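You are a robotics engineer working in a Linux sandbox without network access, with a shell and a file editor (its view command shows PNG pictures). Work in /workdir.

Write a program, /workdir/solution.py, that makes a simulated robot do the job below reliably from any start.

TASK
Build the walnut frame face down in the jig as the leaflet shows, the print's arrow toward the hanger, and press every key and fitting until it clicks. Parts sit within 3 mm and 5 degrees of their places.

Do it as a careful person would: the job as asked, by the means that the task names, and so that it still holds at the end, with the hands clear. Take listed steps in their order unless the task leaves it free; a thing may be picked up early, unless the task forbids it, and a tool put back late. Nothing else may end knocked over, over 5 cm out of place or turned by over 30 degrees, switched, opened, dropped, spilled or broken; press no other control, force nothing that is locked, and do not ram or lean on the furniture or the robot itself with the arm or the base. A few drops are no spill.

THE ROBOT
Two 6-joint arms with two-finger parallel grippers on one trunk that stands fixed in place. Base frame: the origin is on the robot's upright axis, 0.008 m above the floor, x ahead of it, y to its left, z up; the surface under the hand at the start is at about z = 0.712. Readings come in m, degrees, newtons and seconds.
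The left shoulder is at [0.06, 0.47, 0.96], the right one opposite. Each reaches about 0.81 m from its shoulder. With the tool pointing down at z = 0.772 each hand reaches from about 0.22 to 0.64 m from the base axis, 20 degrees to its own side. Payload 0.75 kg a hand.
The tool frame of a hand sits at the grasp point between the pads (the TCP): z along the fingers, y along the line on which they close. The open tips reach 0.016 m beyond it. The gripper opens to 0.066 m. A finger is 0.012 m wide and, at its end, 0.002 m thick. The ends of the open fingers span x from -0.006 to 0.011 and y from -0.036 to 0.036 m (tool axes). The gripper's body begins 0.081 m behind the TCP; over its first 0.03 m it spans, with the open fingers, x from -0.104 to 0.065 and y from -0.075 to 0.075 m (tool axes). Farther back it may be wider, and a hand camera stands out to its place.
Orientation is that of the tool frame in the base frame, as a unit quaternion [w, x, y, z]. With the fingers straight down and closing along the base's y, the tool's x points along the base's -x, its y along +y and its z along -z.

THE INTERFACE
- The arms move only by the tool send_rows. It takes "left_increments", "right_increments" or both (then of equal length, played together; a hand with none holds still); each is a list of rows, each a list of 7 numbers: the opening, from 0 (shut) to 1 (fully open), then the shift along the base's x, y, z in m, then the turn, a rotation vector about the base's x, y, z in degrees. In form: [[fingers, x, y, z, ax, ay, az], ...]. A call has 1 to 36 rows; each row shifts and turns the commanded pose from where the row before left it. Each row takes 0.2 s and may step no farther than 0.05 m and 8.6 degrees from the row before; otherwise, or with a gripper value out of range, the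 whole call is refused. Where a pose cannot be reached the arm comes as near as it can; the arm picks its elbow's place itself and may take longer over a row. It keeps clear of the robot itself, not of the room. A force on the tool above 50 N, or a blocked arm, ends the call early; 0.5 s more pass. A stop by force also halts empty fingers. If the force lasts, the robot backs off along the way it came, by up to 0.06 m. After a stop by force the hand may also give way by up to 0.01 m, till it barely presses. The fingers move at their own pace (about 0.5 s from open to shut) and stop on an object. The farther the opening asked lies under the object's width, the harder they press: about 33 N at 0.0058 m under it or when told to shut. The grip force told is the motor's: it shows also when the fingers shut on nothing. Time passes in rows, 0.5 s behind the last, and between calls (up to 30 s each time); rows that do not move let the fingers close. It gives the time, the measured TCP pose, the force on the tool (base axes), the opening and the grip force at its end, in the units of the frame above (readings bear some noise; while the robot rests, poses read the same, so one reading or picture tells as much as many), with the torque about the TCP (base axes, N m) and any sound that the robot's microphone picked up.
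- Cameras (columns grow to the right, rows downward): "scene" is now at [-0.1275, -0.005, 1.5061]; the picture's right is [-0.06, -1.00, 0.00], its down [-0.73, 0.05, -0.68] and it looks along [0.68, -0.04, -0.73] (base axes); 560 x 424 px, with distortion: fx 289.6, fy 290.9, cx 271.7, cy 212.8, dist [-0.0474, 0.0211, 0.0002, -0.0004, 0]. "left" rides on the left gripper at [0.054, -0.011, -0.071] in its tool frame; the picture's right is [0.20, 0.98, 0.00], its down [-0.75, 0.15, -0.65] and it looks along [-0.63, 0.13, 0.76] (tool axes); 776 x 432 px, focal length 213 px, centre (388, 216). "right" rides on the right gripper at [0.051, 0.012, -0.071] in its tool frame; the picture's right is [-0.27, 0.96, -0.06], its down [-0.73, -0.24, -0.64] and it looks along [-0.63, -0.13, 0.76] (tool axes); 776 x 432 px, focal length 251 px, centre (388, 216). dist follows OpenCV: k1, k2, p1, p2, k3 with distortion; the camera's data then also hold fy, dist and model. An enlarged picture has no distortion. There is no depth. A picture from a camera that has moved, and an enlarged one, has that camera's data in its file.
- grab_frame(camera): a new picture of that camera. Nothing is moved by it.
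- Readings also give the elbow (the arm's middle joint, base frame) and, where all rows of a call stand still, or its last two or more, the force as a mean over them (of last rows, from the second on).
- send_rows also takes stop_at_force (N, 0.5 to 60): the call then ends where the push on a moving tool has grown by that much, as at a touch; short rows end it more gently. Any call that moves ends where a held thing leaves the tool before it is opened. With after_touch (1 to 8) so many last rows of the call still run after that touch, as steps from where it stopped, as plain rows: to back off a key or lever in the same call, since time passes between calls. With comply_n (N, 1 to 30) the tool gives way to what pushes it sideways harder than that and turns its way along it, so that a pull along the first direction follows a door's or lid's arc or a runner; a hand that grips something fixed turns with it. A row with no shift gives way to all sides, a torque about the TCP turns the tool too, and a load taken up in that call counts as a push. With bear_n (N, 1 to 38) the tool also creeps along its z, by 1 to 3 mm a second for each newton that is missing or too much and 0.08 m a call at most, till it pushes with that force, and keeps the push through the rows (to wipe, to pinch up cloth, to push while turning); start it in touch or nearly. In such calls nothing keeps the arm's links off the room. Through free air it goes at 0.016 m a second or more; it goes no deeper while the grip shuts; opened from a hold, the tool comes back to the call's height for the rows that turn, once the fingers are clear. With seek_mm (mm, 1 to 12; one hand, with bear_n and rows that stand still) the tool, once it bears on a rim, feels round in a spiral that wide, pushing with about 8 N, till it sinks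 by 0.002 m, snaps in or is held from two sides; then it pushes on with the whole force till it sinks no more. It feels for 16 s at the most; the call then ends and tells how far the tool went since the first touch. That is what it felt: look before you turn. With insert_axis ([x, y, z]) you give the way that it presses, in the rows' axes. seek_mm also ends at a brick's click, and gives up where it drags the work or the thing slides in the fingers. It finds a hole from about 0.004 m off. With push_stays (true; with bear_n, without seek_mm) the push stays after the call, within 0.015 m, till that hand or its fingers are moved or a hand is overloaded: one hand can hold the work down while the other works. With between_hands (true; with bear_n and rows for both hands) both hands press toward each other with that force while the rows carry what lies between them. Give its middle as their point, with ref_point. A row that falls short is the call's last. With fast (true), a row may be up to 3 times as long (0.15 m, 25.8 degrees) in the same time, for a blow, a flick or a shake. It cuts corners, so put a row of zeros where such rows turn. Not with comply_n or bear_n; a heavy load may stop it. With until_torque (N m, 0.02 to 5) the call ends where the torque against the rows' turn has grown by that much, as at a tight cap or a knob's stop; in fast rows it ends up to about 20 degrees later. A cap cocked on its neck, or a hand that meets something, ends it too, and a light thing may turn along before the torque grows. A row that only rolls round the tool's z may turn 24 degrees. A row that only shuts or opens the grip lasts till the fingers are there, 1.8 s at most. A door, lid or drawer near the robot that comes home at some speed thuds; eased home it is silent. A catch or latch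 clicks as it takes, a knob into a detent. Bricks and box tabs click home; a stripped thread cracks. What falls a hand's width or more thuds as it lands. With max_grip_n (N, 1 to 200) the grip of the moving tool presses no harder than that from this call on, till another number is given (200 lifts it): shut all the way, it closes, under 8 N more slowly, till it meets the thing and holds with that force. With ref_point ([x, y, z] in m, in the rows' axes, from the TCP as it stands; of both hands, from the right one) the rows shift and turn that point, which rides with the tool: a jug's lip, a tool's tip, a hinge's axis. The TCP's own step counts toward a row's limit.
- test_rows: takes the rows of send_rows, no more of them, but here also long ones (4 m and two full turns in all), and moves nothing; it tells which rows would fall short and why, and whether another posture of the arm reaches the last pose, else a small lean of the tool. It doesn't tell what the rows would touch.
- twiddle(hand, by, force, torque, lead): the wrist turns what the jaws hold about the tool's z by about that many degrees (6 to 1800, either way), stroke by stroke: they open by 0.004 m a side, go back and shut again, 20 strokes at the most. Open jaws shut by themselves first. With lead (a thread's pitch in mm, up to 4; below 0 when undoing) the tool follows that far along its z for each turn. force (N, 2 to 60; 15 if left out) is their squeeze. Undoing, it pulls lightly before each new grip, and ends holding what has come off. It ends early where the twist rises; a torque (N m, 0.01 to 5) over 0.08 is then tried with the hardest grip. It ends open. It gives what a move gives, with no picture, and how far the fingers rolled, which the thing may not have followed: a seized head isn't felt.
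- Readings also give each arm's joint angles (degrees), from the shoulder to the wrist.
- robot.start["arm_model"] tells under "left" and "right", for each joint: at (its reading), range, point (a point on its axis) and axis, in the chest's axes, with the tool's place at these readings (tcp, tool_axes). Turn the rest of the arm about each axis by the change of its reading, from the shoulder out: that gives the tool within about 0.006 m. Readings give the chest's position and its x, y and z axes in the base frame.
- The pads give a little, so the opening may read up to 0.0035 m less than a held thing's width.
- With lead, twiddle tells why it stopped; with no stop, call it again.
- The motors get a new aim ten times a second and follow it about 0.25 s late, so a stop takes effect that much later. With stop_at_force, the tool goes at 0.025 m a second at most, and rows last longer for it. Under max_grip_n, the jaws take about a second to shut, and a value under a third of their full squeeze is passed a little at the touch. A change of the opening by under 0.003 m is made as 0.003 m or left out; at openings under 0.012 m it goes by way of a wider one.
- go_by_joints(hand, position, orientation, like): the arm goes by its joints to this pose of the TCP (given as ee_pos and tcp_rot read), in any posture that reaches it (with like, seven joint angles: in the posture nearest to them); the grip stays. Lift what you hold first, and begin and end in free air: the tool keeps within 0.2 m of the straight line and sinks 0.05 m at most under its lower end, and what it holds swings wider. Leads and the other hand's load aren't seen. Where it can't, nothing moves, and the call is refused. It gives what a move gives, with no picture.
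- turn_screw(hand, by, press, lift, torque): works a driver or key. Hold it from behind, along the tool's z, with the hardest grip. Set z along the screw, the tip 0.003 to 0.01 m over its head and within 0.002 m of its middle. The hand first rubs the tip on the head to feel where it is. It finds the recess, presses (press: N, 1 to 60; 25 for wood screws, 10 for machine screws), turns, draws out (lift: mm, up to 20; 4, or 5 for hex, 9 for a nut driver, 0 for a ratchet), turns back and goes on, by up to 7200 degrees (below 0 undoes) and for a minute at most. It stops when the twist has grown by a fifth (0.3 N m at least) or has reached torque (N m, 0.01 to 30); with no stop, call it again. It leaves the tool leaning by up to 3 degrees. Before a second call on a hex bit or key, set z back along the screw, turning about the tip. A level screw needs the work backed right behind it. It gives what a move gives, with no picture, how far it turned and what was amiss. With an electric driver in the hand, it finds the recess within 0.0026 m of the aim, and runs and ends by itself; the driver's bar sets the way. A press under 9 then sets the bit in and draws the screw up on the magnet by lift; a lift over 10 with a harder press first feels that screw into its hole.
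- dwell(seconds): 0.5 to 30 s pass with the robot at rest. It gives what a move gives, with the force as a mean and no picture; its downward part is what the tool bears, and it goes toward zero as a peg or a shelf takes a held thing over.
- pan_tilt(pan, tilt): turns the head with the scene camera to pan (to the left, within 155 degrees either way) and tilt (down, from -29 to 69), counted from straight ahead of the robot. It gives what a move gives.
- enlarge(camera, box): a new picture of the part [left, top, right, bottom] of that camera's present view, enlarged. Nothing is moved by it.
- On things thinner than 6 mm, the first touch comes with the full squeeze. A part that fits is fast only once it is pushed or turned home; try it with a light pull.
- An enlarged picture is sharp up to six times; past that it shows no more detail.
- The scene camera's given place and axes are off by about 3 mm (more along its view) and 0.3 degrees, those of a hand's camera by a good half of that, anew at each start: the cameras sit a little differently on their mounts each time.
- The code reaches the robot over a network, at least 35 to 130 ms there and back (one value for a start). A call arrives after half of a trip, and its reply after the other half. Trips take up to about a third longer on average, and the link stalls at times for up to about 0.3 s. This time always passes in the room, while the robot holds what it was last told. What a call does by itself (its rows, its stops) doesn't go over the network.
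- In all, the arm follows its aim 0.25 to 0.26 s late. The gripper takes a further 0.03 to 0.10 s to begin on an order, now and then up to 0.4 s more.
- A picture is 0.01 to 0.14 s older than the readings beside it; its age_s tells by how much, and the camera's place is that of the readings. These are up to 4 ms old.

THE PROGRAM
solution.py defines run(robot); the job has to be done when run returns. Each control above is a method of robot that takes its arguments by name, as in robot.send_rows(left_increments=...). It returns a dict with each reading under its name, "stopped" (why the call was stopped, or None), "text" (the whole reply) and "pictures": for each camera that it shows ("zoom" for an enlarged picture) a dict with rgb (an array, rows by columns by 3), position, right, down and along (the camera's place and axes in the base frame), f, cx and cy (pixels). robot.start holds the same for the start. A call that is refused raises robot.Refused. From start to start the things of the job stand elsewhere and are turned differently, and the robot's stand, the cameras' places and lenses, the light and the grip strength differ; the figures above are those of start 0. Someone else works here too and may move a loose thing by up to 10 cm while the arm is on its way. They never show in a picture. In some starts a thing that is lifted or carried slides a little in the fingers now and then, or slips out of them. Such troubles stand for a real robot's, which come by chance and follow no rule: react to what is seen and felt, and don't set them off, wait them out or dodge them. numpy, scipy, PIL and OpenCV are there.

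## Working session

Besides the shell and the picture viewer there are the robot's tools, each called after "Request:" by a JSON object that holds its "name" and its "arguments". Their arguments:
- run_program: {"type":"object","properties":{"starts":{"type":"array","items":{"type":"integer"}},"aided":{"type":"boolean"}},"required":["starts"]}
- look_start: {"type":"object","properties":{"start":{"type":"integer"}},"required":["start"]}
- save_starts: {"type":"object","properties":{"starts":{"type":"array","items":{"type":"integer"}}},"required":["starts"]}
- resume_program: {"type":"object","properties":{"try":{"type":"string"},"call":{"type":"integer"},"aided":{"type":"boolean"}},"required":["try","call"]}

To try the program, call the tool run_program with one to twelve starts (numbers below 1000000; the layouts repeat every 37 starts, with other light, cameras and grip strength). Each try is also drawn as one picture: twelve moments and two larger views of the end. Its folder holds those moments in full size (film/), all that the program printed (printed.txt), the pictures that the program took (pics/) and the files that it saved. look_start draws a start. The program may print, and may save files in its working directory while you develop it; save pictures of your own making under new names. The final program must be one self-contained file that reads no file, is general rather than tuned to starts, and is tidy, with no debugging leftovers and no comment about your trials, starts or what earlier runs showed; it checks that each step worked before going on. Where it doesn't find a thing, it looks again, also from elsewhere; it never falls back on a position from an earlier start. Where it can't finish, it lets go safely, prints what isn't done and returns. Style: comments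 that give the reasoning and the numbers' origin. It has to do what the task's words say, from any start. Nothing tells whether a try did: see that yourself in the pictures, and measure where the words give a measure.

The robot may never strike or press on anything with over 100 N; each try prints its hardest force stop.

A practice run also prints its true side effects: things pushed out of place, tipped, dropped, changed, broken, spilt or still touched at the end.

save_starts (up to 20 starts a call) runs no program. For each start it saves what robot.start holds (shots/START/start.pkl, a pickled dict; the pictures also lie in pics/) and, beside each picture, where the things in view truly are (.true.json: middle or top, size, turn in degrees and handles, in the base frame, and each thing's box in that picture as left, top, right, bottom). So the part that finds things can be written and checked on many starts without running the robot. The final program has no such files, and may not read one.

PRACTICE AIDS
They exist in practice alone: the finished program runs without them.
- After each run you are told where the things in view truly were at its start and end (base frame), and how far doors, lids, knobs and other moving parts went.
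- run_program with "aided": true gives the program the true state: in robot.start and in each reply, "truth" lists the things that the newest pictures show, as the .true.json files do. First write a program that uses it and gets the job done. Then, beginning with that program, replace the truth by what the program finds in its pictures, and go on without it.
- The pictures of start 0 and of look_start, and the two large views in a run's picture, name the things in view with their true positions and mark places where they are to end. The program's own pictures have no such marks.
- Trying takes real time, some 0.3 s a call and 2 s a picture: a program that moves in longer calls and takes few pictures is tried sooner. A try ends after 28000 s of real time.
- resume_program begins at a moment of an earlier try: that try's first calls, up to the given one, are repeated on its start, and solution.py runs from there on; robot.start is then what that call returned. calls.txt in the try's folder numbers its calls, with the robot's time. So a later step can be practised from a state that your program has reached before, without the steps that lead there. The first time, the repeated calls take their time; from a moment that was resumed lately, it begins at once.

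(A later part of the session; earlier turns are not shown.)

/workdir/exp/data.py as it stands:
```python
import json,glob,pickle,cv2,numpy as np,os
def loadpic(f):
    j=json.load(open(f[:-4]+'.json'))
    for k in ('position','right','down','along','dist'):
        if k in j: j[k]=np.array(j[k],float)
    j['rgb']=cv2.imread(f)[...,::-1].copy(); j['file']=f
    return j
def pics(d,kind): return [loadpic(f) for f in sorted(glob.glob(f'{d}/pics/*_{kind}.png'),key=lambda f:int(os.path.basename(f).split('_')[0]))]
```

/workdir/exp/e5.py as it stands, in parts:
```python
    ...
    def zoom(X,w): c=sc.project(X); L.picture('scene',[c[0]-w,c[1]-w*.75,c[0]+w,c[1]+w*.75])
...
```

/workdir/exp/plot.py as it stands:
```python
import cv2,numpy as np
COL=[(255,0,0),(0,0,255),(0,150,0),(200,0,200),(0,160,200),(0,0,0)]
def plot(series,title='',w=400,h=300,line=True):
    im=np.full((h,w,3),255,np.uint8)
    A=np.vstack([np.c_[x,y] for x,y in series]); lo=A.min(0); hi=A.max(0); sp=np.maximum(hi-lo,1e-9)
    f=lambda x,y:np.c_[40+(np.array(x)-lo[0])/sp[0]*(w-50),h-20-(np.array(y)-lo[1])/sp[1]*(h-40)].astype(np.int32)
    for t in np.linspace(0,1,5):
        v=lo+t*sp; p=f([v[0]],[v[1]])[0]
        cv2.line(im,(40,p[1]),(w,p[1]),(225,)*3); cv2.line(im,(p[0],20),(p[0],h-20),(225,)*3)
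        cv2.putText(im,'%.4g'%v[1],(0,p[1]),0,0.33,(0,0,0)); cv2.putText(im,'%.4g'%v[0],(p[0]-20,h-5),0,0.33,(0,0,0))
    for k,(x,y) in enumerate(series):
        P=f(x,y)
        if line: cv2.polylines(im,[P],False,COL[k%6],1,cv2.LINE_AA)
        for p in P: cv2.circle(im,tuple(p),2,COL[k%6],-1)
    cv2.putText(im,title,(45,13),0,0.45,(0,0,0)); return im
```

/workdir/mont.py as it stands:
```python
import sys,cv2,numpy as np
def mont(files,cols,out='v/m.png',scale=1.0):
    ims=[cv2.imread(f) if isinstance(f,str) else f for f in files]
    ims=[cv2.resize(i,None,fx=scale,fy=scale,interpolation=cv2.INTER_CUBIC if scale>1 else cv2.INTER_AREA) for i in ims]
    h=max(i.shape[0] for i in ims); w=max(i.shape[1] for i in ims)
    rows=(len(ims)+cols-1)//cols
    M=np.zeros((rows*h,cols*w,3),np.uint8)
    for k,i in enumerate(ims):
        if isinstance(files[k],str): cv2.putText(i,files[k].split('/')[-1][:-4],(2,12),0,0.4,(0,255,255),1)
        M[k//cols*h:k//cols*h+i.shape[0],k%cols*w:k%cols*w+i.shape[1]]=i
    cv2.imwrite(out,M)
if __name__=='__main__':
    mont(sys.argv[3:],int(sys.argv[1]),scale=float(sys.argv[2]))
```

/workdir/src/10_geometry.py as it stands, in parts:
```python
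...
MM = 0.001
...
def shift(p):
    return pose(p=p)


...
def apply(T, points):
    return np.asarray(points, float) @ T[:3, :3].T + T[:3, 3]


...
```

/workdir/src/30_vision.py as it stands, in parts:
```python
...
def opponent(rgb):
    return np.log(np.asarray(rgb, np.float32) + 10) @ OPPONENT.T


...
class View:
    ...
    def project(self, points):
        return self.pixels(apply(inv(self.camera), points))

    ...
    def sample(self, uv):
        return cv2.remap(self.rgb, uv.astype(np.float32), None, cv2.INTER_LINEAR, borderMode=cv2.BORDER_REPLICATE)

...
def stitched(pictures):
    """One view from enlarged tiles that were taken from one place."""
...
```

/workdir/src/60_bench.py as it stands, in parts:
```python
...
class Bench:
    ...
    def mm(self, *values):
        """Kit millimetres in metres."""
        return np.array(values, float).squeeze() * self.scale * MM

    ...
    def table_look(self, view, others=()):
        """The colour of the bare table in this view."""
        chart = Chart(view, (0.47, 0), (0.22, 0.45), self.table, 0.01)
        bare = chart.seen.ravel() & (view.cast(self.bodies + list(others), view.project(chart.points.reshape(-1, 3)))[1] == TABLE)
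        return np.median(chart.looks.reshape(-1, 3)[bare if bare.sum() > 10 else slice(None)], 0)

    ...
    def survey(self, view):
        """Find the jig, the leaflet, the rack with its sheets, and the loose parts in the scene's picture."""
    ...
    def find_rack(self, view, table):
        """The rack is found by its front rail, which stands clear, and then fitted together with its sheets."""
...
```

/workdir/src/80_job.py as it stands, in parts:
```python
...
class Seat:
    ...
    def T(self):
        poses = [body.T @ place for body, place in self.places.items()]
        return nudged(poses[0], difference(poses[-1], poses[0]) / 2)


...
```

```bash
cd /workdir && cat src/50_arm.py
```

```text
# ---------------------------------------------------------------------------------------------
# One arm. Paths are planned by the joints and sent as rows of the commanded pose.
# ---------------------------------------------------------------------------------------------

WIDEST = 0.066
DOWN = np.diag([-1.0, 1, -1])
TIP = np.array([3.85, 0, 16]) * MM      # the middle of the fingertips' edges, in the tool frame
CORNER = np.array([8.3, 0, 16]) * MM    # the end of these edges that is lower when the tool leans forward


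class Trouble(Exception):
    """A step did not work; the message says what was seen or felt."""


# A picture that shows next to nothing leaves a fit with empty or singular arrays.
MISHAPS = (Trouble, ValueError, IndexError, ZeroDivisionError, cv2.error)


class Link:
    """Passes calls to the robot; keeps the newest readings, and the seats that were in work when a click was heard."""

    def __init__(self, robot):
        self.robot, self.readings, self.seat, self.clicked = robot, robot.start, None, []

    def call(self, name, **arguments):
        try:
            reply = getattr(self.robot, name)(**arguments)
        except self.robot.Refused as refusal:
            raise Trouble(f"{name} was refused: {refusal}") from refusal
        if "left_ee_pos" in reply:
            self.readings = reply
        if any(word in str(reply.get("heard")) for word in ("snap", "click")):
            self.clicked.append(self.seat)
        return reply

    def picture(self, camera, box=None):
        if box is None:
            return self.call("grab_frame", camera=camera)["pictures"][camera]
        return self.call("enlarge", camera=camera, box=[int(round(b)) for b in box])["pictures"]["zoom"]


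class Arm:
    # Friction stops each joint short of its command by this much, whichever way it turns, and
    # its load holds it off by the sag. Both were read from the joints in slow moves.
    PLAY = np.radians([0.13, 1.1, 0.32, 0.25, 0.25, 0.25])
    SAG = np.radians([0, 1.5, 0.37, 0, 0, 0])
    STIFFNESS = np.array([4.3, 4.3, 4.3, 2.5, 2.5, 2.5]) / DEG      # N m for each radian held off the command

    def __init__(self, link, bench, side):
        start = link.robot.start
        self.link, self.bench, self.side, self.sign = link, bench, side, 1 if side == "left" else -1
        self.nominal = self.chain = Chain(start, side)      # as the motors tell it, and as it truly is
        self.trim = np.eye(4)                               # what a look has added at this posture
        self.shoulder = self.nominal.points[1]
        self.lens = start["pictures"][side]
        self.mount = inv(read_pose(start, side)) @ camera_pose(self.lens)
        self.command, self.samples = self.joints - self.SAG, 0
        self.opening = WIDEST
        self.held, self.aim = None, np.eye(4)

    def reading(self, name):
        return np.array(self.link.readings[f"{self.side}_{name}"])

    @property
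    def width(self):
        return float(self.reading("grip_width"))

    @property
    def joints(self):
        """The joint readings, refined to agree with the tool's pose, which is told more finely."""
        rough = np.radians(self.reading("joint angles"))[JOINTS]
        fine = self.nominal.solve(read_pose(self.link.readings, self.side), rough)
        return rough if fine is None or np.abs(fine - rough).max() > 1.5 * DEG else fine

    @property
    def pose(self):
        return self.trim @ self.chain.tool(self.joints)

    # ----- planning

    def allowed(self, q):
        """Within the joints' ranges, with elbow and wrist bent enough for rows to steer them."""
        margin = np.radians([5, 2, 21, 8, 8, 4])
        return q is not None and (q > self.chain.low + margin).all() and (q < self.chain.high - margin).all() and q[4] > 12 * DEG

    def reach(self, T):
        """The joint angles, elbow up and wrist bent downward, that put the tool at T, or None."""
        out = apply(T, -0.2 * EZ) - self.chain.points[1]        # the wrist lies 0.2 m behind the TCP
        if not 0.15 < norm(out[:2]) < norm(out) + 1e-9 < 0.606:
            return None
        azimuth, fold = math.atan2(out[1], out[0]), math.acos(norm(out) / 0.606)
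        rise = math.asin(out[2] / norm(out))
        # Upper arm and forearm are equally long; the upper arm rises at 78.8 degrees at reading 0.
        q = np.array([-self.sign * azimuth, 78.8 * DEG - rise - fold, 11.2 * DEG + 2 * fold, 0, 0, 0])
        _, _, axes = self.chain.links(q)
        ahead = -self.sign * axes[3]
        q[4] = math.acos(np.clip(ahead @ T[:3, 2], -1, 1))
        q[3] = math.atan2(cross(axes[4], cross(ahead, T[:3, 2])) @ axes[3], axes[4] @ cross(ahead, T[:3, 2]))
        q[5] = -self.sign * yaw_of(inv(self.chain.tool(q)) @ T)
        q = self.chain.solve(T, q)
        if q is not None:
            q[5] = wrap(q[5])
        return q if self.allowed(q) else None

    def within_reach(self, T):
        """T, drawn in toward the shoulder, or put out from it and from the deck, as far as needed."""
        out = (T[:3, 3] - self.shoulder) * (1, 1, 0)
        way = -unit(out) * (norm(out) > 0.45) + EX * (T[0, 3] < 0.35 or norm(out) <= 0.45)
        for pull in np.arange(0, 0.3, 0.01):
            q = self.reach(shift(way * pull) @ T)
            if q is not None and self.deck_room(q) > 5 * MM:
                return shift(way * pull) @ T
        raise Trouble(f"a pose is out of the {self.side} arm's reach")

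    def room(self, q, skip=()):
        """The room around the hand, its load and the forearm at these joint angles."""
        T, joints, _ = self.chain.links(q)
        movers = [hand_at(T, max(self.opening, self.width))] + ([self.held.at(T @ self.held.T)] if self.held else [])
        return min(self.bench.room(movers, skip), self.forearm_room(joints), self.deck_room(q))

    def deck_room(self, q):
        """The robot judges its distance from the deck by the readings, not by where the hand truly is."""
        return hand_at(self.nominal.tool(q), WIDEST).gap(self.bench.deck)

    def forearm_room(self, joints):
        points = np.linspace(joints[2], joints[4], 12)      # its axis; it is 0.04 m in radius at most
        return min((b.distance(points, 0.07).min() for b in self.bench.bodies), default=0.07) - 0.04

    def line(self, T, q=None, step=0.015):
        """Joint angles along the straight way to T, from q or from where the arm is."""
        q = self.joints if q is None else q
        start = self.chain.tool(q)
        change = difference(inv(self.trim) @ T, start)
        path = []
        for share in np.linspace(0, 1, 2 + int(max(norm(change[:3]) / step, norm(change[3:]) / (7 * DEG))))[1:]:
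            q = self.chain.solve(nudged(start, share * change), q)
            if q is None or (q < self.chain.low).any() or (q > self.chain.high).any():
                raise Trouble(f"a straight move is out of the {self.side} arm's reach")
            path.append(q)
        return path

    def is_clear(self, path, margin):
        for a, b in zip(path, path[1:]):
            count = 2 + int(np.abs(b - a) @ (0.7, 0.7, 0.45, 0.25, 0.25, 0.12) / 0.035)     # lever arms in m
            if any(self.room(q) < margin for q in np.linspace(a, b, count)[1:]):
                return False
        return True

    def route(self, goal):
        """Up, across and down to these joint angles, as low as leaves 2 cm of room on the way across."""
        here = self.joints

        def climb(q, height, pull):
            P = self.chain.tool(q)
            rise = max(0.02, self.bench.table + height - P[2, 3])
            path = [q]
            for up, inward in ((rise / 2, 0), (rise, 0)) + ((rise, pull),) * (pull > 0):
                way = EZ * up + unit((self.shoulder - P[:3, 3]) * (1, 1, 0)) * inward
                path += self.line(self.within_reach(shift(way) @ P), path[-1], 0.038)
            return path

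        # Where the wrist has far to turn, a long load swings low, and the shoulder has to lift it farther.
        for (pull, arch), height in itertools.product(((0, 0), (0.12, 0), (0, 15), (0, 30)), np.arange(0.06, 0.43, 0.04)):
            try:
                up, down = climb(here, height, pull), climb(goal, height, pull)
            except Trouble:
                continue
            for path in (up, down) if arch else ():
                path.append(path[-1] - np.eye(6)[1] * arch * DEG)
            if self.is_clear([up[-1], down[-1]], 0.02) and all(self.is_clear(p, min(0.006, self.room(p[0]) - MM)) for p in (up, down)):
                return up[1:] + down[::-1]
        raise Trouble(f"the {self.side} arm has no clear way")

    # ----- moving

    def rows(self, commands, step):
        """Rows that take the command through these joint angles, by straight lines in joint space."""
        rows, T = [], self.nominal.tool(self.command)
        for goal in commands:
            start = self.command
            speed = np.array([self.nominal.jacobian(q)[1] @ (goal - start) for q in np.linspace(start, goal, 5)])
            n = 1 + int(max(norm(speed[:, :3]).max() / step, norm(speed[:, 3:]).max() / (8.2 * DEG)))
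            for q in np.linspace(start, goal, n + 1)[1:]:
                T, before = self.nominal.tool(q), T
                change = difference(T, before)
                rows.append([self.opening / WIDEST, *change[:3].tolist(), *(change[3:] / DEG).tolist()])
            self.command = goal
        return rows

    def still(self, count):
        return [[self.opening / WIDEST, 0, 0, 0, 0, 0, 0]] * count

    def send(self, rows, **options):
        for first in range(0, len(rows), 36):
            reply = self.link.call("send_rows", **{self.side + "_increments": rows[first:first + 36]}, **options)
            if reply["stopped"]:
                break
        return reply

    def follow(self, path, push=None, step=0.04):
        """Move the joints through path, leading each by its play so that it comes to rest on the goal.
        With push (N, base axes) the tool is taken to be in touch with something, and bears on it so."""
        before, command, commands = self.joints, self.command, []
        load = 0 if push is None else self.jacobian(TIP)[:3].T @ push / self.STIFFNESS
        for goal in path:
            # A joint that is within 0.2 mm of its goal is best left well inside its play.
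            way = np.sign(goal - before) * (np.abs(goal - before) > np.radians([0.02, 0.02, 0.03, 0.06, 0.06, 0.3]))
            way[1] = way[1] or (0.75 if push is None else 1)
            lead = way * self.PLAY - self.SAG + load
            if np.abs(before + lead - command).max() > DEG:
                commands.append(command + 0.9 * (before + lead - command))      # first take up the play
            command, before = goal + lead, goal
            commands.append(command)
        rows = self.rows(commands, step)
        reply = self.send(rows + self.still(1))
        if reply["stopped"] or any(float(short) > 0.012 for short in re.findall(r"short by ([\d.]+) m", reply["text"])):
            self.command, self.samples = self.joints - self.SAG, 0
            raise Trouble(f"the {self.side} arm was stopped: {reply['stopped'] or 'out of reach'}")
        if push is None:
            # What is missed is partly jitter, and partly stays at this posture: take the mean over the moves.
            self.samples = 1 if len(rows) > 8 else self.samples + 1
            missed = np.clip(before - self.joints, -4 * DEG, 4 * DEG) * (1, way[1] == 1, 1, 1, 1, 1)
            self.command = self.command - missed / min(self.samples + 0.3, 3)
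        return reply

    def travel(self, T, opening=None):
        """Go by a clear way to T, or as near as is in reach. The fingers take up the new opening once they have risen clear."""
        self.aim, old, new = T, self.opening, self.opening if opening is None else min(opening, WIDEST)
        if new != old and self.room(self.joints) < 0.028:
            self.rise(0.025)
        self.trim, self.opening = np.eye(4), new
        self.follow(self.route(self.reach(self.within_reach(T))))

    def straight(self, T, push=None, step=0.015):
        return self.follow(self.line(T, step=step), push)

    def through(self, poses):
        """Slowly through these poses, in light touch with something."""
        path = [self.joints]
        for T in poses:
            path += self.line(T, path[-1], 0.006)
        self.follow(path[1:], 0 * EZ)

    def jacobian(self, point):
        here, J = self.chain.jacobian(self.joints)
        J[:3] += cross(J[3:].T, here[:3, :3] @ point).T
        return J

    def miss(self, T, point):
        """How far a point of the tool frame is from where the pose T would put it."""
        return difference(T @ shift(point), self.pose @ shift(point))

    def small_step(self, twist, point):
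        """The joints' turns for a small move, which gives up some tilt and height rather than cross the shoulder's play."""
        W = 1 / np.diag(spread(0.2, 0.6, 0.6, 0.25))
        A, b = np.r_[self.jacobian(point) * W[:, None], np.eye(6) / (1.5 * DEG)], np.r_[W * twist, np.zeros(6)]
        step = np.linalg.lstsq(A, b)[0]
        if step[1] < 0 or twist[2] >= 0:
            step = np.insert(np.linalg.lstsq(np.delete(A, 1, 1), b)[0], 1, 0)
        return step

    def lower_to(self, T, point=TIP, within=1.5 * MM, tries=2):
        """Come down on T through free air; returns what is still missed. More than 15 N is no friction, but a thing in the way."""
        self.straight(T)
        for _ in range(tries):
            miss = self.miss(T, point)
            if (norm(miss[:2]) < within and miss[2] > -1.5 * MM) or self.reading("force")[2] > 15:
                break
            self.follow([self.joints + self.small_step(miss, point)])
        return self.miss(T, point)

    def rub(self, offsets, force, point=TIP):
        """Bear down with this force and slide through these level offsets from where the tool is."""
        q = self.joints
        return self.follow([q + self.small_step(np.r_[offset[:2], 0, 0, 0, 0], point) for offset in offsets], -force * EZ)

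    def rise(self, height):
        self.straight(self.within_reach(shift(height * EZ) @ self.pose))

    def park(self):
        """Beside the bench, out of the scene camera's view and of the other arm's way."""
        T = pose(tool_axes(self.sign * 30, 0), (0.25, self.sign * 0.58, 1.02))
        if norm(self.pose[:3, 3] - T[:3, 3]) > 0.07:
            self.travel(T, None if self.held else WIDEST)

    def grip(self, opening, **options):
        self.opening = float(np.clip(opening, 0, WIDEST))
        self.send(self.still(3), **options)
        return self.width

    # ----- seeing

    def look(self, at=None, radius=0.03):
        """A picture by the hand's camera: all of its view, or enlarged about a point."""
        box = None
        if at is not None:
            whole = View(self.lens, self.pose, self.mount)
            ring = whole.project(at + radius * np.r_[np.eye(3), -np.eye(3)])
            half = whole.size * np.clip((np.ptp(ring, axis=0) / whole.size).max(), 0.2, 1) / 2
            middle = np.clip((ring.min(0) + ring.max(0)) / 2, half, whole.size - half)
            box = np.r_[middle - half, middle + half]
        return View(self.link.picture(self.side, box), self.pose, self.mount, self.side)

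    def look_sharply(self):
        """All of the hand camera's view, from four enlarged tiles."""
        size = View(self.lens).size
        view = stitched([self.link.picture(self.side, np.r_[corner, np.add(corner, 0.52)] * np.tile(size, 2))
                         for corner in itertools.product((0, 0.48), repeat=2)])
        view.T, view.mount, view.hand = self.pose, self.mount, self.side
        return view

    def riders(self):
        """What moves with the camera and shows in its pictures: the fingers, then any load."""
        return [Body("fingers", finger_shape(self.width), np.eye(4), self.side)] + ([self.held] if self.held else [])


def hand_at(T, opening, oversize=5):
    return Body("hand", hand_shape(round(opening, 3), oversize), T)


def tool_axes(heading, lean, roll=0.0, sway=0.0):
    """Fingers down, leaning so that they point toward heading, swayed to its left and rolled (degrees)."""
    return rot(EZ * heading * DEG) @ rot(EX * sway * DEG) @ rot(-EY * lean * DEG) @ DOWN @ rot(EZ * roll * DEG)
```

```bash
cd /workdir && cat src/30_vision.py; cat exp/fake.py; cat exp/hook.py; cat exp/e15.py; ls runs/038_start131 | head -30; ls runs/038_start131/pics | head -30
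```

```text
# ---------------------------------------------------------------------------------------------
# Vision. The models' visible edges are drawn into a picture, and poses are moved until these
# edges lie on the picture's own.
# ---------------------------------------------------------------------------------------------

TABLE, FINGER, UNKNOWN, GLASS = (MATERIALS.index(m) for m in ("table", "finger", "unknown", "glass"))
# Log brightness (played down, since shadows change it), red - green and yellow - blue.
OPPONENT = np.array([[0.12, 0.12, 0.12], [1, -1, 0], [0.5, 0.5, -1]], np.float32)


def opponent(rgb):
    return np.log(np.asarray(rgb, np.float32) + 10) @ OPPONENT.T


LOOKS = opponent([COLOURS[m] for m in MATERIALS])


class View:
    """A picture without distortion. T is the pose of what carries the camera, mount its pose on that."""

    def __init__(self, picture, T=None, mount=np.eye(4), hand=None):
        self.rgb = picture["rgb"].astype(np.float32)
        self.size = np.array(self.rgb.shape[1::-1])
        self.f, self.centre = picture["f"], np.array([picture["cx"], picture["cy"]]) - 0.5
        self.T = camera_pose(picture) if T is None else T
        self.mount, self.hand = mount, hand

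    @property
    def camera(self):
        return self.T @ self.mount

    def outer(self, body):
        """Camera from the frame in which the body's pose is given."""
        return inv(self.mount if body.hand is not None and body.hand == self.hand else self.camera)

    def pixels(self, X):
        return self.centre + self.f * X[..., :2] / np.maximum(X[..., 2:], 1e-4)

    def project(self, points):
        return self.pixels(apply(inv(self.camera), points))

    def rays(self, uv):
        xy = (np.asarray(uv, float) - self.centre) / self.f
        return np.concatenate([xy, np.ones_like(xy[..., :1])], -1)

    def on_plane(self, uv, z):
        C = self.camera
        d = self.rays(uv) @ C[:3, :3].T
        return C[:3, 3] + d * (z - C[2, 3]) / np.minimum(d[..., 2:], -1e-3)

    def inside(self, uv, margin=0):
        return ((uv >= margin) & (uv <= self.size - 1 - margin)).all(-1)

    def sample(self, uv):
        return cv2.remap(self.rgb, uv.astype(np.float32), None, cv2.INTER_LINEAR, borderMode=cv2.BORDER_REPLICATE)

    def cast(self, bodies, uv):
        """Depth, material and normal of what each pixel would show; the table where nothing is hit."""
        rays = self.rays(uv)
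        n = len(rays)
        depth, material, normal = np.full(n, 9.0), np.full(n, TABLE), np.zeros((n, 3))
        length2 = (rays ** 2).sum(1)
        for body in bodies:
            T = self.outer(body) @ body.T
            c = apply(T, body.shape.centre)
            near = np.flatnonzero(c @ c - (rays @ c) ** 2 / length2 < body.shape.radius ** 2)
            if not len(near):
                continue
            eye, local = inv(T)[:3, 3], rays[near] @ T[:3, :3]
            for solid in body.shape.solids:
                c = solid.centre - eye
                some = np.flatnonzero(c @ c - (local @ c) ** 2 / length2[near] < solid.radius ** 2)
                if not len(some):
                    continue
                slope = local[some] @ solid.normals.T + 1e-15
                t = -(solid.normals @ eye + solid.offsets) / slope
                entries = np.where(slope < 0, t, -9)
                face, entry = entries.argmax(1), entries.max(1)
                index = near[some]
                hit = (entry <= np.where(slope > 0, t, 9).min(1)) & (entry > 0) & (entry < depth[index])
                index = index[hit]
                depth[index], material[index] = entry[hit], solid.material
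                normal[index] = solid.normals[face[hit]] @ T[:3, :3].T
        return depth, material, normal


class Edges:
    """The edge points of one body that should show in a view, among the other bodies."""

    def __init__(self, view, body, bodies, spacing=3.0):
        self.view, self.body = view, body
        T = view.outer(body) @ body.T
        X = apply(T, body.shape.points)
        uv = view.pixels(X)
        index = np.flatnonzero((X[:, 2] > 0.02) & view.inside(uv, 4))
        X, uv = X[index], uv[index]
        step = view.pixels(X + 1e-4 * body.shape.directions[index] @ T[:3, :3].T) - uv
        normal = unit(step)[:, ::-1] * (1, -1)
        solid = [b for b in bodies if b is body or b.kind != "pane"]      # the pane hides nothing
        keep = np.flatnonzero(view.cast(solid, uv)[0] > X[:, 2] - 0.4 * MM)
        index, X, uv, normal = index[keep], X[keep], uv[keep], normal[keep]
        # What lies just beside each point, and a little farther out, tells what kind of edge it is.
        beside = uv + np.array([-3, -0.2, 0.2, 3])[:, None, None] * normal
        depth, material, facing = view.cast(solid, beside.reshape(-1, 2))
        depth, material, facing = depth.reshape(4, -1), material.reshape(4, -1), facing.reshape(4, -1, 3)
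        alike = (facing[:-1] * facing[1:]).sum(-1)
        border = material[1] != material[2]
        crease = (alike[1] < 0.85) & (alike[0] > 0.9) & (alike[2] > 0.9)
        blind = (material == UNKNOWN) | ((material == FINGER) & (body.kind != "fingers"))
        keep = np.flatnonzero((border | (crease & (body.kind not in ("fingers", "pane")))) & ~blind.any(0))
        cell = np.floor(uv[keep] / spacing) @ (1, 4096)
        keep = keep[np.unique(cell, return_index=True)[1]]
        self.index, self.X, self.uv, self.normal = index[keep], X[keep], uv[keep], normal[keep]
        self.border = border[keep]
        self.step = LOOKS[material[2, keep]] - LOOKS[material[1, keep]]
        self.step[(material[1:3, keep] == GLASS).any(0)] *= 0.55     # it only tints what lies behind it

    def __len__(self):
        return len(self.index)

    def measure(self, reach, count=4):
        """Along each normal, find the likeliest few edges: their offsets (pixels) and merits (0 to 1)."""
        r = int(reach) + 4
        along = self.normal[:, ::-1] * (1, -1)
        grid = self.uv[:, None] + np.arange(-r, r + 1)[:, None] * self.normal[:, None]
        profile = np.mean([self.view.sample(grid + k * along[:, None]) for k in (-2, -1, 0, 1, 2)], 0)
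        change = profile[:, 2:] - profile[:, :-2]
        grey = change.mean(-1, keepdims=True)
        slope = np.sqrt(grey[..., 0] ** 2 + 2 * ((change - grey) ** 2).sum(-1))
        before, peak, after = slope[:, 1:-3], slope[:, 2:-2], slope[:, 3:-1]
        # A contrast of a fifth counts as half a sure edge; grain gives about a twentieth.
        contrast = peak / (profile[:, 3:-3].mean(-1) + 25)
        merit = contrast ** 2 / (contrast ** 2 + 0.12 ** 2) * ((peak >= before) & (peak > after))
        looks = opponent(profile)
        seen = (looks[:, 6:] + looks[:, 5:-1] - looks[:, 1:-5] - looks[:, :-6]) / 2
        size = (self.step ** 2).sum(1)[:, None]
        agrees = (seen * self.step[:, None]).sum(-1) / np.maximum(size, 1e-6)
        merit *= np.where(size > 0.02, np.clip(0.15 + agrees / 0.45, 0.03, 1), 0.7)
        best = np.argsort(-merit, 1)[:, :count]
        before, peak, after, self.merit = (np.take_along_axis(a, best, 1) for a in (before, peak, after, merit))
        self.offset = best - (r - 3) + np.clip((after - before) / np.maximum(4 * peak - 2 * before - 2 * after, 1e-6), -.5, .5)

    def support(self, within=1.2):
        """For each point, how surely the picture has an edge there."""
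        return (self.merit * (np.abs(self.offset) < within + 0.25 * MM * self.view.f / self.X[:, 2:])).max(1)

    def gradient(self):
        """Pixels along the normal for each metre that a point moves, in camera axes."""
        X, n = self.X, self.normal
        return self.view.f / X[:, 2:] * np.c_[n, -(n * X[:, :2]).sum(1) / X[:, 2]]

    def jacobian(self, outer, T):
        """Pixels along the normal for a twist of pose T, which is given in the frame `outer`."""
        g = self.gradient() @ outer[:3, :3]
        return np.c_[g, np.cross(apply(inv(outer), self.X) - T[:3, 3], g)]


def spread(xy=0.0, z=0.0, tilt=0.0, yaw=0.0):
    """Standard deviations of a pose, given in mm and degrees, as columns of twists."""
    return np.diag([xy * MM, xy * MM, z * MM, tilt * DEG, tilt * DEG, yaw * DEG])


def fit(views, bodies, used, free, reaches=(12, 4)):
    """Move the free things until the used bodies' edges match the views.

    free lists (things, spread): bodies or views that move together, and how far they may be off.
    Returns, for each used body, the share of its edge points found in the pictures and their number.
    """
    start = [[thing.T.copy() for thing in things] for things, _ in free]
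    cuts = np.cumsum([0] + [s.shape[1] for _, s in free])
    z = np.zeros(cuts[-1])
    found = {body: [np.zeros(0)] for body in used}
    for reach in reaches:
        sets = [e for e in (Edges(v, b, bodies) for v in views for b in used) if len(e)]
        if not sets:
            break
        blocks = []
        for e in sets:
            e.measure(reach)
            J = np.zeros((len(e), len(z)))
            for k, (things, basis) in enumerate(free):
                rides = e.body.hand is not None and e.body.hand == e.view.hand
                sign = (e.body in things) - (e.view in things and not rides)
                if sign:
                    J[:, cuts[k]:cuts[k + 1]] = sign * e.jacobian(e.view.outer(e.body), things[0].T) @ basis
            blocks.append(J)
        J = np.concatenate(blocks)
        offset, merit = np.concatenate([e.offset for e in sets]), np.concatenate([e.merit for e in sets])
        # An edge is good to a third of a pixel and the model to 0.15 mm. Neighbouring points share
        # these errors, so that a body counts for about 25 independent points at most.
        noise = np.concatenate([np.hypot(0.35, 0.15 * MM * e.view.f / e.X[:, 2]) for e in sets])
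        share = np.concatenate([np.full(len(e), 1 / (3 + len(e) / 25)) for e in sets])
        z0 = z.copy()
        for width in np.geomspace(reach * 0.7, 0.7, 14):
            sigma = np.hypot(width, noise)[:, None]
            w = merit * np.exp(-0.5 * ((offset - (J @ (z - z0))[:, None]) / sigma) ** 2)
            total = w.sum(1)
            aim = (w * offset).sum(1) / (total + 1e-12) + J @ z0
            w = total / (total + 0.25) * share / (noise ** 2 + (0.2 * width) ** 2)
            z = np.linalg.solve((J.T * w) @ J + np.eye(len(z)), (J.T * w) @ aim)
        fit.information = (J.T * w) @ J + np.eye(len(z))
        for k, (things, basis) in enumerate(free):
            move = nudged(start[k][0], basis @ z[cuts[k]:cuts[k + 1]]) @ inv(start[k][0])
            for thing, T in zip(things, start[k]):
                thing.T = move @ T
        found = {body: [np.zeros(0)] for body in used}
        for e, block in zip(sets, blocks):
            e.offset = e.offset - (block @ (z - z0))[:, None]
            found[e.body].append(e.support() > 0.3)
    found = {body: np.concatenate(f) for body, f in found.items()}
    return {body: (f.sum() / max(len(f), 1), len(f)) for body, f in found.items()}


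def slide(view, sets, reach, coarse=2):
    """The pixel shift, up to reach, at which these edge points match best, and that match (0 to 1)."""
    if getattr(view, "coarse", None) != coarse:
        small = cv2.resize(view.rgb, None, fx=1 / coarse, fy=1 / coarse, interpolation=cv2.INTER_AREA)
        looks = cv2.GaussianBlur(opponent(small), (0, 0), 1.0)
        view.coarse = coarse
        view.slopes = np.dstack([cv2.Sobel(looks, -1, 1, 0), cv2.Sobel(looks, -1, 0, 1)]) * (3.2 / 8)
    uv, normal, step = (np.concatenate([getattr(e, a) for e in sets]) for a in ("uv", "normal", "step"))
    size = (step ** 2).sum(1)
    some = np.flatnonzero(size > 0.02)
    if len(some) < 8:
        return np.zeros(2), 0.0
    some = some[::len(some) // 120 + 1]
    r = int(reach / coarse) + 1
    padded = np.pad(view.slopes, ((r, r + 1), (r, r + 1), (0, 0)))
    score = np.zeros((2 * r + 1, 2 * r + 1), np.float32)
    for i in some:
        u, v = np.round((uv[i] + 0.5) / coarse - 0.5).astype(int)
        weights = (np.outer(normal[i], step[i]).ravel() / size[i]).astype(np.float32)
        score += np.clip(padded[v:v + 2 * r + 1, u:u + 2 * r + 1] @ weights, -0.2, 0.5)
    v, u = np.unravel_index(score.argmax(), score.shape)
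    return (np.array([u, v]) - r) * float(coarse), float(score.max()) / len(some) / 0.5


def standout(view, body, bodies, reach=0.0):
    """How well the colours part a body's outline from a band of 1 to 4 mm around it (0 to 1), at the best pixel shift
    up to reach (m). Returns that shift and the score."""
    X = apply(view.outer(body) @ body.T, body.shape.centre)
    cell, half = body.shape.radius / 18, body.shape.radius + 5 * MM + reach
    steps = np.arange(-half, half, cell) * view.f / X[2]
    uv = view.pixels(X) + np.dstack(np.meshgrid(steps, steps))
    own = view.cast([body], uv.reshape(-1, 2))[0].reshape(uv.shape[:2])
    rest = view.cast([b for b in bodies if b is not body and b.kind != "pane"], uv.reshape(-1, 2))
    depth, material = rest[0].reshape(own.shape), rest[1].reshape(own.shape)
    away = cv2.distanceTransform((own == 9).astype(np.uint8), cv2.DIST_L2, 3) * cell
    # Where something known has the same colour, the picture says nothing about this body.
    telling = view.inside(uv) & (material != body.shape.solids[0].material)
    inside = telling & (own < depth)
    band = telling & (away > MM) & (away < 4 * MM + cell) & ~np.isin(material, (FINGER, UNKNOWN))
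    if min(inside.sum(), 2 * band.sum()) < 0.3 * (own < 9).sum():
        return np.zeros(2), 0.0
    # Fisher's direction, so that shading and shadows, which vary within each side, count for little.
    looks = cv2.blur(opponent(view.sample(uv)), (3, 3))
    scatter = np.cov(looks[inside].T) + np.cov(looks[band].T) + 0.015 ** 2 * np.eye(3)
    value = looks @ np.linalg.solve(scatter, looks[inside].mean(0) - looks[band].mean(0))
    template, r = np.float32(inside / inside.sum() - band / band.sum()), int(reach / cell)
    cuts = np.linspace(np.median(value[band]), np.quantile(value[inside], 0.7), 14)
    scores = np.max([cv2.matchTemplate(np.pad(np.float32(value > cut), r), template, cv2.TM_CCORR) for cut in cuts], 0)
    return (np.unravel_index(scores.argmax(), scores.shape)[::-1] - np.array(r)) * cell * view.f / X[2], float(scores.max())


def aim_camera(view, bodies, used, reach, rolls=(0,), scales=(1,)):
    """A coarse search for the camera's own error: all shifts, at some rolls and distances."""
    T0, best = view.T, (-1, view.T)
    eye, focus = view.camera[:3, 3], np.mean([b.middle for b in used], 0)
    for roll, scale in itertools.product(rolls, scales):
        view.T = shift(focus + (eye - focus) * scale) @ turn(unit(focus - eye) * roll * DEG) @ shift(-eye) @ T0
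        sets = [Edges(view, b, bodies, 6) for b in used]
        move, score = slide(view, sets, reach)
        if score > best[0] and sum(map(len, sets)):
            mean = np.concatenate([e.uv for e in sets]).mean(0)
            a, b = unit(view.rays([mean + move, mean]))
            best = score, view.camera @ turn(np.cross(a, b)) @ inv(view.mount)
    view.T = best[1]
    return best[0]


def camera_pose(picture):
    return pose(orthonormal(np.c_[picture["right"], picture["down"], picture["along"]]), picture["position"])


def read_pose(reply, side):
    w, *v = reply[side + "_tcp_rot"]
    return pose(rot(2 * math.atan2(norm(v), w) * unit(v)), reply[side + "_ee_pos"])



def stitched(pictures):
    """One view from enlarged tiles that were taken from one place."""
    f = pictures[0]["f"]
    corners = np.array([(np.array(c) - (p["cx"], p["cy"])) * f / p["f"]
                        for p in pictures for c in ((0, 0), p["rgb"].shape[1::-1])])
    origin, size = corners.min(0), tuple(np.ptp(corners, axis=0).astype(int).tolist())
    rgb = np.zeros((size[1], size[0], 3), np.uint8)
    for p in pictures:
        k = f / p["f"]
        M = np.c_[k * np.eye(2), k * (0.5 - np.array([p["cx"], p["cy"]])) - origin - 0.5]
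        covered = cv2.warpAffine(np.ones(p["rgb"].shape[:2], np.uint8), M, size, flags=cv2.INTER_NEAREST) > 0
        rgb[covered] = cv2.warpAffine(p["rgb"], M, size, flags=cv2.INTER_CUBIC, borderMode=cv2.BORDER_REPLICATE)[covered]
    return View(dict(pictures[0], rgb=rgb, cx=-origin[0], cy=-origin[1]))
from dev import *
class Fake:
    Refused=KeyError
    def __init__(s,k): s.start=pickle.load(open('/workdir/shots/%d/start.pkl'%k,'rb'))
def fake_worker(k,B):
    w=Worker(Fake(k)); w.bench=B
    for a in w.arms: a.bench=B
    return w
if __name__=='__main__':
    v,B=pickle.load(open('/tmp/f14.pkl','rb'))[0]; w=fake_worker(0,B)
    t=time.time(); print(w.left.room(w.left.joints),time.time()-t)
    for a,p in ((w.left,(0.45,0.3,0.8)),(w.right,(0.45,0.0,0.8)),(w.right,(.25,-.58,1.02))):
        t=time.time(); P=a.route(a.within_reach(pose(tool_axes(-30*a.sign,10),p))); print(len(P),time.time()-t,len(a.rows(P,.04)))
def offline(d,n):
    link=Link(Fake(0)); L=pickle.load(open('/workdir/runs/%s/log.pkl'%d,'rb')); link.readings=[l for l in L if l['n']==n][0]['last']
    class U(pickle.Unpickler):
        def persistent_load(self,i): return link if i=='link' else globals()[i[6:]]
    return U(open('/workdir/runs/%s/state%d.pkl'%(d,n),'rb')).load()
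def views_of(w,run):
    """call number -> view, with the calibrated chain and no trim"""
    G={l['n']:l for l in logpics('/workdir/runs/'+run)}
    def get(n):
        l=G[n]; w.link.readings=l['last']
        if l['cam']=='scene': v=View(loadpic(l['file'])); v.T=w.eye; return v,None
        a=getattr(w,l['cam']); a.trim=np.eye(4); return View(loadpic(l['file']),a.pose,a.mount,a.side),a
    return get


# ---- dev only ----
import pickle,time,os,sys,io,traceback
np.set_printoptions(precision=2,suppress=True,linewidth=220)
LOG=[]; T0=time.time(); OUT=open('out.txt','w')
def tw(t): return np.r_[t[:3]/MM,t[3:]/DEG]
def note(*a): print('[%d %ds]'%(len(LOG)+BASE[0],time.time()-T0),*a,file=OUT,flush=True)
BASE=[0]
_call=Link.call
def call(self,name,**kw):
    t=time.time(); r=_call(self,name,**kw)
    LOG.append(dict(n=len(LOG)+1+BASE[0],name=name,kw=kw,real=time.time()-t,r={k:v for k,v in r.items() if k!='pictures'},last={k:v for k,v in self.readings.items() if k not in('pictures','truth')}))
    return r
Link.call=call
_follow=Arm.follow
FOL=[]
def follow(self,path,*a,**k):
    q0=self.joints; r=_follow(self,path,*a,**k); q=self.joints
    FOL.append(dict(n=len(LOG)+BASE[0],side=self.side,q0=q0,goal=path[-1],prev=path[-2] if len(path)>1 else q0,q=q,err=tw(difference(self.chain.tool(q),self.chain.tool(path[-1])))))
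    return r
Arm.follow=follow
class P(pickle.Pickler):
    def persistent_id(self,o):
        if isinstance(o,Link): return 'link'
        if isinstance(o,type) and globals().get(o.__name__) is o and o.__module__==Link.__module__: return 'class:'+o.__name__
def save_state(w,name=None):
    n=len(LOG)+BASE[0]; P(open(name or 'state%d.pkl'%n,'wb')).dump(w); note('state saved',n)
def load_state(robot,d,n):
    link=Link(robot); BASE[0]=n
    class U(pickle.Unpickler):
        def persistent_load(self,i): return link if i=='link' else globals()[i[6:]]
    w=U(open('/workdir/runs/%s/state%d.pkl'%(d,n),'rb')).load()
    for b in w.bench.of('jig','rack',*LOOSE,*SHEETS)+[a.held for a in w.arms if a.held]: b.shape=make_shape(b.kind,w.bench.scale)
    w.left.aim=w.right.aim=np.eye(4); w.bench.snags=getattr(w.bench,"snags",[]); w.shunned=getattr(w,'shunned',[])
    return w
def save_log(robot):
    pickle.dump(LOG,open('log.pkl','wb')); pickle.dump(FOL,open('fol.pkl','wb')); pickle.dump({k:v for k,v in robot.start.items() if k!='pictures'},open('start.pkl','wb'))
SNAP=[0]
def snap(view,bodies,used,text=''):
    im=(255*(view.rgb[...,::-1]/255.)**0.65).astype(np.uint8).copy()
    for b in used:
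        e=Edges(view,b,bodies,5)
        if not len(e): continue
        e.measure(3)
        for p,s in zip(e.uv,e.support()): cv2.circle(im,tuple(np.round(p*16).astype(int)),16,(0,255,0) if s>0.3 else (0,0,255),-1,cv2.LINE_AA,4)
    SNAP[0]+=1; cv2.putText(im,'%d %s'%(len(LOG)+BASE[0],text),(3,24),0,0.8,(0,255,255),2); cv2.imwrite('s%04d_%03d.jpg'%(len(LOG)+BASE[0],SNAP[0]),im)
def run(robot):
    try: go(robot)
    except Exception: note(*[l.strip()[:140] for l in traceback.format_exc().splitlines() if l.startswith("  File") or not l.startswith(" ")][-5:]); print(traceback.format_exc().splitlines()[-1])
    finally: save_log(robot)
_hold=Worker.hold_up
def hold_up(self,arm,view,things,*a,**k):
    V=view if isinstance(view,list) else [view]; th=things; things=[b[0] if isinstance(b,tuple) else b for b in th]; T={b:b.T.copy() for b in things}; t0=V[0].T.copy(); f=_hold(self,arm,view,th,*a,**k)
    note(' look',arm.side[0],tw(difference(V[0].T,t0)).round(1),'jig %.2f/%d'%f[self.bench.jig],*['| %s%s %.2f/%d %s'%(b.kind,'*'*(b.hand is not None),*f[b],tw(difference(b.T,T[b])).round(1)[slice(None) if b.hand else [0,1,5]]) for b in things if f[b][1]])
    for v in V: snap(v,self.bench.bodies+arm.riders(),list(f)+arm.riders()[:1])
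    return f
Worker.hold_up=hold_up
_lower=Arm.lower_to
def lower_to(self,*a,**k):
    n=len(LOG); m=_lower(self,*a,**k); note(' lower',len(LOG)-n,tw(m).round(1),self.reading('force')); return m
Arm.lower_to=lower_to
_take=Worker.take
def take(self,part,how):
    note('take',part.kind,how.arm.side,how.grasp.label,(part.middle*1e3).round()); r=_take(self,part,how); note(' width %.1f of %.1f'%(how.arm.width/MM,how.grasp.width/MM) if r else 'NOT THERE',how.arm.reading('finger_force')); return r
Worker.take=take
def truth(robot,w,names):
    out=[]
    for t in w.link.call('grab_frame',camera='scene').get('truth',[]):
        if any(n in t['name'] for n in names): out.append(t); note('  true',t['name'],t['centre'],t['yaw'],t['tilt'])
    return out
def extra(r): return [l for l in r['text'].splitlines() if not l.startswith(('left','right','chest','head','time_s'))]
_c2=Link.call
def call(self,name,**kw):
    r=_c2(self,name,**kw)
    if r.get('stopped') or r.get('heard'): note('  >>',r.get('stopped'),r.get('heard'))
    return r
Link.call=call
def whole(w,first=0,last=99):
    for a,b in vars(Worker.__new__(Worker)).items(): pass
    for a in('astray','chosen','source'): setattr(w,a,getattr(w,a,None))
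    for i,(name,m,thing) in enumerate(w.steps()):
        if i>last: return
        if i<first:
            if isinstance(thing,Seat): thing.part=min([b for b in w.mounted if b.kind==thing.kind],key=lambda b:norm(b.middle-thing.T[:3,3]))
            continue
        note('STEP',i,name); w.attempt(m,thing); save_state(w); save_log(w.link.robot)
    for a in w.arms: a.park()
    note('ALL DONE clicks',len(w.link.clicked)); w.link.picture('scene',np.r_[View(w.lens).project(w.bench.jig.middle)-(60,45),View(w.lens).project(w.bench.jig.middle)+(60,45)])
def go(robot):
    w=Worker(robot)
    try: w.attempt(w.prepare); save_state(w); note('parts',[b.kind for b in w.bench.of(*LOOSE)],w.bench.scale); whole(w)
    finally: w.withdraw()
calls.txt
film
film.png
fol.pkl
log.pkl
out.txt
pics
printed.txt
solution.py
start.pkl
000_left.json
000_left.png
000_right.json
000_right.png
000_scene.json
000_scene.png
002_scene.json
002_scene.png
006_zoom.json
006_zoom.png
007_zoom.json
007_zoom.png
008_zoom.json
008_zoom.png
009_zoom.json
009_zoom.png
010_zoom.json
010_zoom.png
011_zoom.json
011_zoom.png
012_zoom.json
012_zoom.png
013_zoom.json
013_zoom.png
016_scene.json
016_scene.png
017_zoom.json
017_zoom.png
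018_zoom.json
018_zoom.png
```

```bash
cd /workdir && cat exp/dev.py; cat > exp/g1.py <<'EOF'
from dev import *
from fake import *
import glob
fs=sorted(glob.glob('/workdir/runs/038_start131/pics/*zoom.png'))[:8]
v=stitched([loadpic(f) for f in fs])
cv2.imwrite('/workdir/v/m.png',cv2.resize(v.rgb[...,::-1].astype(np.uint8),None,fx=0.7,fy=0.7,interpolation=cv2.INTER_AREA))
B=Bench()
_fit=fit
import dev
def f2(views,bodies,used,*a,**k):
    r=_fit(views,bodies,used,*a,**k)
    print([ (b.kind,round(s,2),c) for b,(s,c) in r.items()], used[0].T[:3,3].round(3))
    return r
Bench.find_rack.__globals__['fit']=f2
try: B.survey(v)
except Trouble as e: print(e)
print(B.scale,B.jig.T[:3,3],apply(B.jig.T,(0.058,-0.3,0)))
EOF
cd exp && python3 g1.py
```

```text
import sys,glob,os,time,pickle,json
sys.path.insert(0,'/workdir/exp'); sys.path.insert(0,'/workdir')
for _f in sorted(glob.glob('/workdir/src/*.py')): exec(compile(open(_f).read(),_f,'exec'))
from data import loadpic,pics
from mont import mont
from plot import plot
np.set_printoptions(precision=2,suppress=True,linewidth=200)
def draw(view,bodies,used=None,k=1,text='',gamma=0.65):
    im=(255*(view.rgb[...,::-1]/255.)**gamma).astype(np.uint8).copy()
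    if k!=1: im=cv2.resize(im,None,fx=k,fy=k,interpolation=cv2.INTER_CUBIC)
    for b in used or bodies:
        e=Edges(view,b,bodies)
        if not len(e): continue
        e.measure(3)
        for p,s in zip(e.uv,e.support()):
            cv2.circle(im,tuple(np.round(((p+.5)*k-.5)*16).astype(int)),10,(0,255,0) if s>0.3 else (0,0,255),-1,cv2.LINE_AA,4)
    cv2.putText(im,text,(3,14),0,0.5,(0,255,255)); return im
def tw(t): return np.r_[t[:3]/MM,t[3:]/DEG]
def logpics(d):
    L=pickle.load(open(d+'/log.pkl','rb'))
    F=sorted([f for f in glob.glob(d+'/pics/*.png') if not os.path.basename(f).startswith('000')],key=lambda f:int(os.path.basename(f).split('_')[0]))
    G=[l for l in L if l['name'] in('grab_frame','enlarge')]
    for l,f in zip(G,F[-len(G):]): l['file']=f; l['cam']=l['kw']['camera']
    return G
from scipy.spatial import cKDTree
def refine(items,names,maker,reach=4,prior=2.0):
    """items: (views, body, bodies, basis, arg) with the body's own pose free by basis. One Gauss-Newton step on DIM."""
    H=np.eye(len(names))/prior**2; g=np.zeros(len(names)); cache={}
    for views,body,bodies,basis,arg in items:
        if arg not in cache:
            P=maker(arg); dP=[]
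            key=lambda S:np.c_[S.points,np.abs(S.directions)*1e-3]
            for n in names:
                DIM[n]+=0.005; Q=maker(arg); DIM[n]-=0.005
                d,i=cKDTree(key(Q)).query(key(P)); D=(Q.points[i]-P.points)/0.005; D[d>5e-5]=0; dP.append(D)
            cache[arg]=P,np.array(dP)
        body.shape,dP=cache[arg]; A=[];B=[];O=[];M=[]
        for v in views:
            e=Edges(v,body,bodies)
            if not len(e): continue
            e.measure(reach); T=v.outer(body)@body.T
            A.append(np.einsum('nj,knj->nk',e.gradient()@T[:3,:3],dP[:,e.index])); B.append(e.jacobian(v.outer(body),body.T)@basis); O.append(e.offset); M.append(e.merit)
        if not A: continue
        A,B,O,M=map(np.concatenate,(A,B,O,M)); w=M*np.exp(-.5*(O/(reach*0.5))**2); t=w.sum(1); r=(w*O).sum(1)/(t+1e-9); w=t/(t+.25)/(3+len(t)/50)/0.5**2
        Bi=np.linalg.inv((B.T*w)@B+np.eye(B.shape[1])); AB=(A.T*w)@B
        H+=(A.T*w)@A-AB@Bi@AB.T; g+=(A.T*w)@r-AB@Bi@((B.T*w)@r)
    C=np.linalg.inv(H); d=C@g
    for n,x in zip(names,d): DIM[n]+=x
    cache={}
    for views,body,bodies,basis,arg in items:
        if arg not in cache: cache[arg]=maker(arg)
        body.shape=cache[arg]
    return ' '.join('%s=%.2f(%.2f)'%(n,DIM[n],s) for n,s in zip(names,np.sqrt(np.diag(C))))
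KIND={'long moulding':'long','short moulding':'short','dovetail key':'key','retaining button':'button','wall buffer':'buffer','sawtooth hanger':'hanger'}
def truth_bodies(T,s=None):
    s=s or [t for t in T if t['name']=='long moulding'][0]['size'][0]/0.228; S={}; out=[]
    for t in T:
        k=KIND.get(t['name'])
        if not k: continue
        if k not in S: S[k]=make_shape(k,s)
        P=flat(*t['centre'],t['yaw']*DEG)@shift(-S[k].centre); b=Body(k,S[k],P); b.truth=t; out.append(b)
    return out,s
def crop(view,bodies,b,size=180,pad=1.25,at=None,rad=None,text='',raw=False):
    X=b.middle if at is None else at; c=view.project(X) if b.hand is None else view.pixels(apply(view.outer(b),X)); Z=apply(view.outer(b),X)[2]
    r=(rad or b.shape.radius)*pad*view.f/Z; k=size/2/r
    M=np.array([[k,0,size/2-.5-k*c[0]],[0,k,size/2-.5-k*c[1]]])
    im=cv2.warpAffine((255*(view.rgb[...,::-1]/255.)**0.65).astype(np.uint8),M,(size,size),flags=cv2.INTER_CUBIC)
    if not raw:
      for bb in ([b] if at is None else bodies):
        e=Edges(view,bb,bodies)
        if len(e):
            e.measure(3)
            for p,s in zip(e.uv@M[:,:2].T+M[:,2],e.support()): cv2.circle(im,tuple(np.round(p*16).astype(int)),12,(0,255,0) if s>0.3 else (0,0,255),-1,cv2.LINE_AA,4)
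    cv2.putText(im,text,(2,11),0,0.38,(0,255,255)); return im
[('jig', np.float64(0.06), 674)] [ 0.4  -0.06  0.75]
[('jig', np.float64(0.96), 644)] [ 0.41 -0.05  0.72]
[('jig', np.float64(0.96), 644)] [ 0.41 -0.05  0.72]
[('jig', np.float64(0.96), 644)] [ 0.41 -0.05  0.72]
[('jig', np.float64(0.96), 643)] [ 0.41 -0.05  0.72]
the rack with its four sheets was not seen
0.9829547274729736 [ 0.41 -0.05  0.74] [ 0.43 -0.36  0.74]
```

View /workdir/v/m.png

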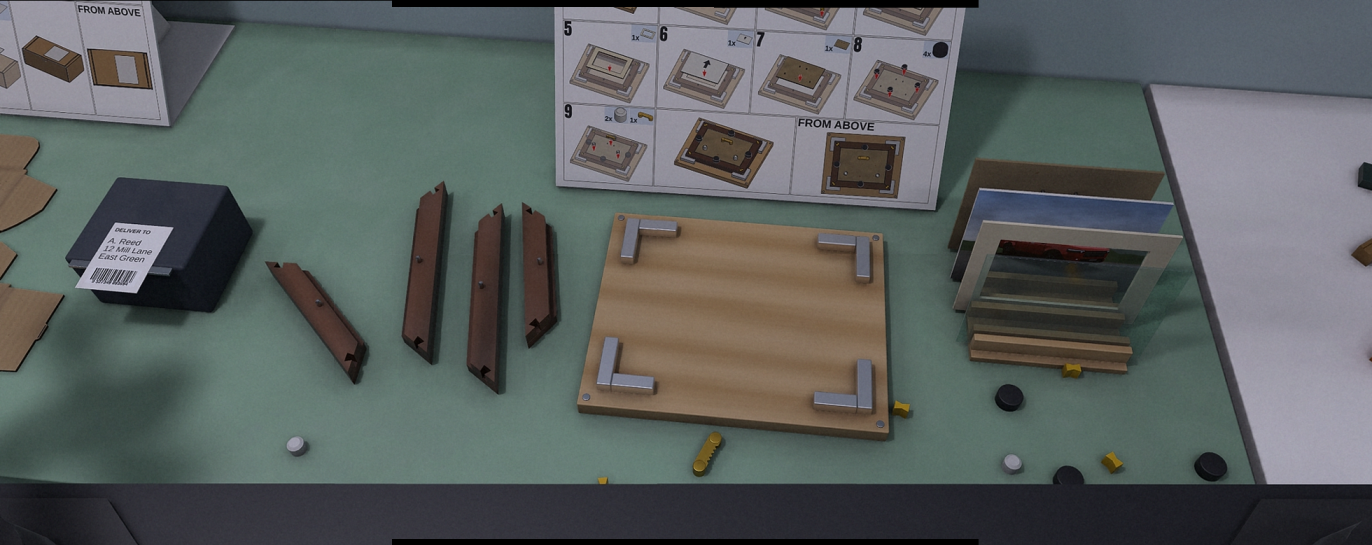

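```bash
cd /workdir && cat >> exp/g1.py <<'EOF'
table=B.table_look(v)
rack=B.jig.T@shift((0.058,-0.3,0))
for x in np.arange(-80,-50,3):
    p=apply(rack,np.c_[np.full(20,x*B.scale),np.linspace(-60,60,20),np.zeros(20)]*MM); p[:,2]=B.table+B.mm(12)
    l=opponent(v.sample(v.project(p)[None]))[0]
    print(x,((np.median(l,0)-table)/(0.36,1,1)).round(2))
p=apply(B.jig.T,np.c_[np.linspace(-80,80,20),np.linspace(-60,60,20),np.zeros(20)]*MM)
print('jig',((np.median(opponent(v.sample(v.project(p)[None]))[0],0)-table)/(0.36,1,1)).round(2))
EOF
cd exp && python3 g1.py | tail -11; sed -n 1,159p ../src/20_shapes.py | grep -n "rack" ; ls ../runs | wc -l; ls ../shots | wc -l
```

```text
-80 [-0.18  0.36  0.34]
-77 [-0.27  0.36  0.32]
-74 [-0.58  0.36  0.36]
-71 [-0.46  0.34  0.33]
-68 [-0.42  0.34  0.36]
-65 [-0.47  0.35  0.4 ]
-62 [0.09 0.33 0.32]
-59 [0.02 0.35 0.36]
-56 [-0.16  0.33  0.31]
-53 [-0.81  0.28  0.26]
jig [0.14 0.33 0.32]
20:           rack_x=78, rack_y=75, rack_z=8, rail_in=2, rail_out=10, rail_z=26, slot=40,
109:def rack_pieces():
112:    y = (-D["rack_y"], D["rack_y"])
113:    rails = [box(k * D["slot"] + s * np.array([D["rail_in"], D["rail_out"]]), y, (D["rack_z"], D["rail_z"]))
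115:    return [(p, "ply") for p in [box((-D["rack_x"], D["rack_x"]), y, (0, D["rack_z"]))] + rails]
129:        "rack": lambda: (rack_pieces(), 5),
153:    """The whole hand in the tool frame: the fingers; and rail, camera, bracket and wrist, so many mm oversize."""
127
27
```

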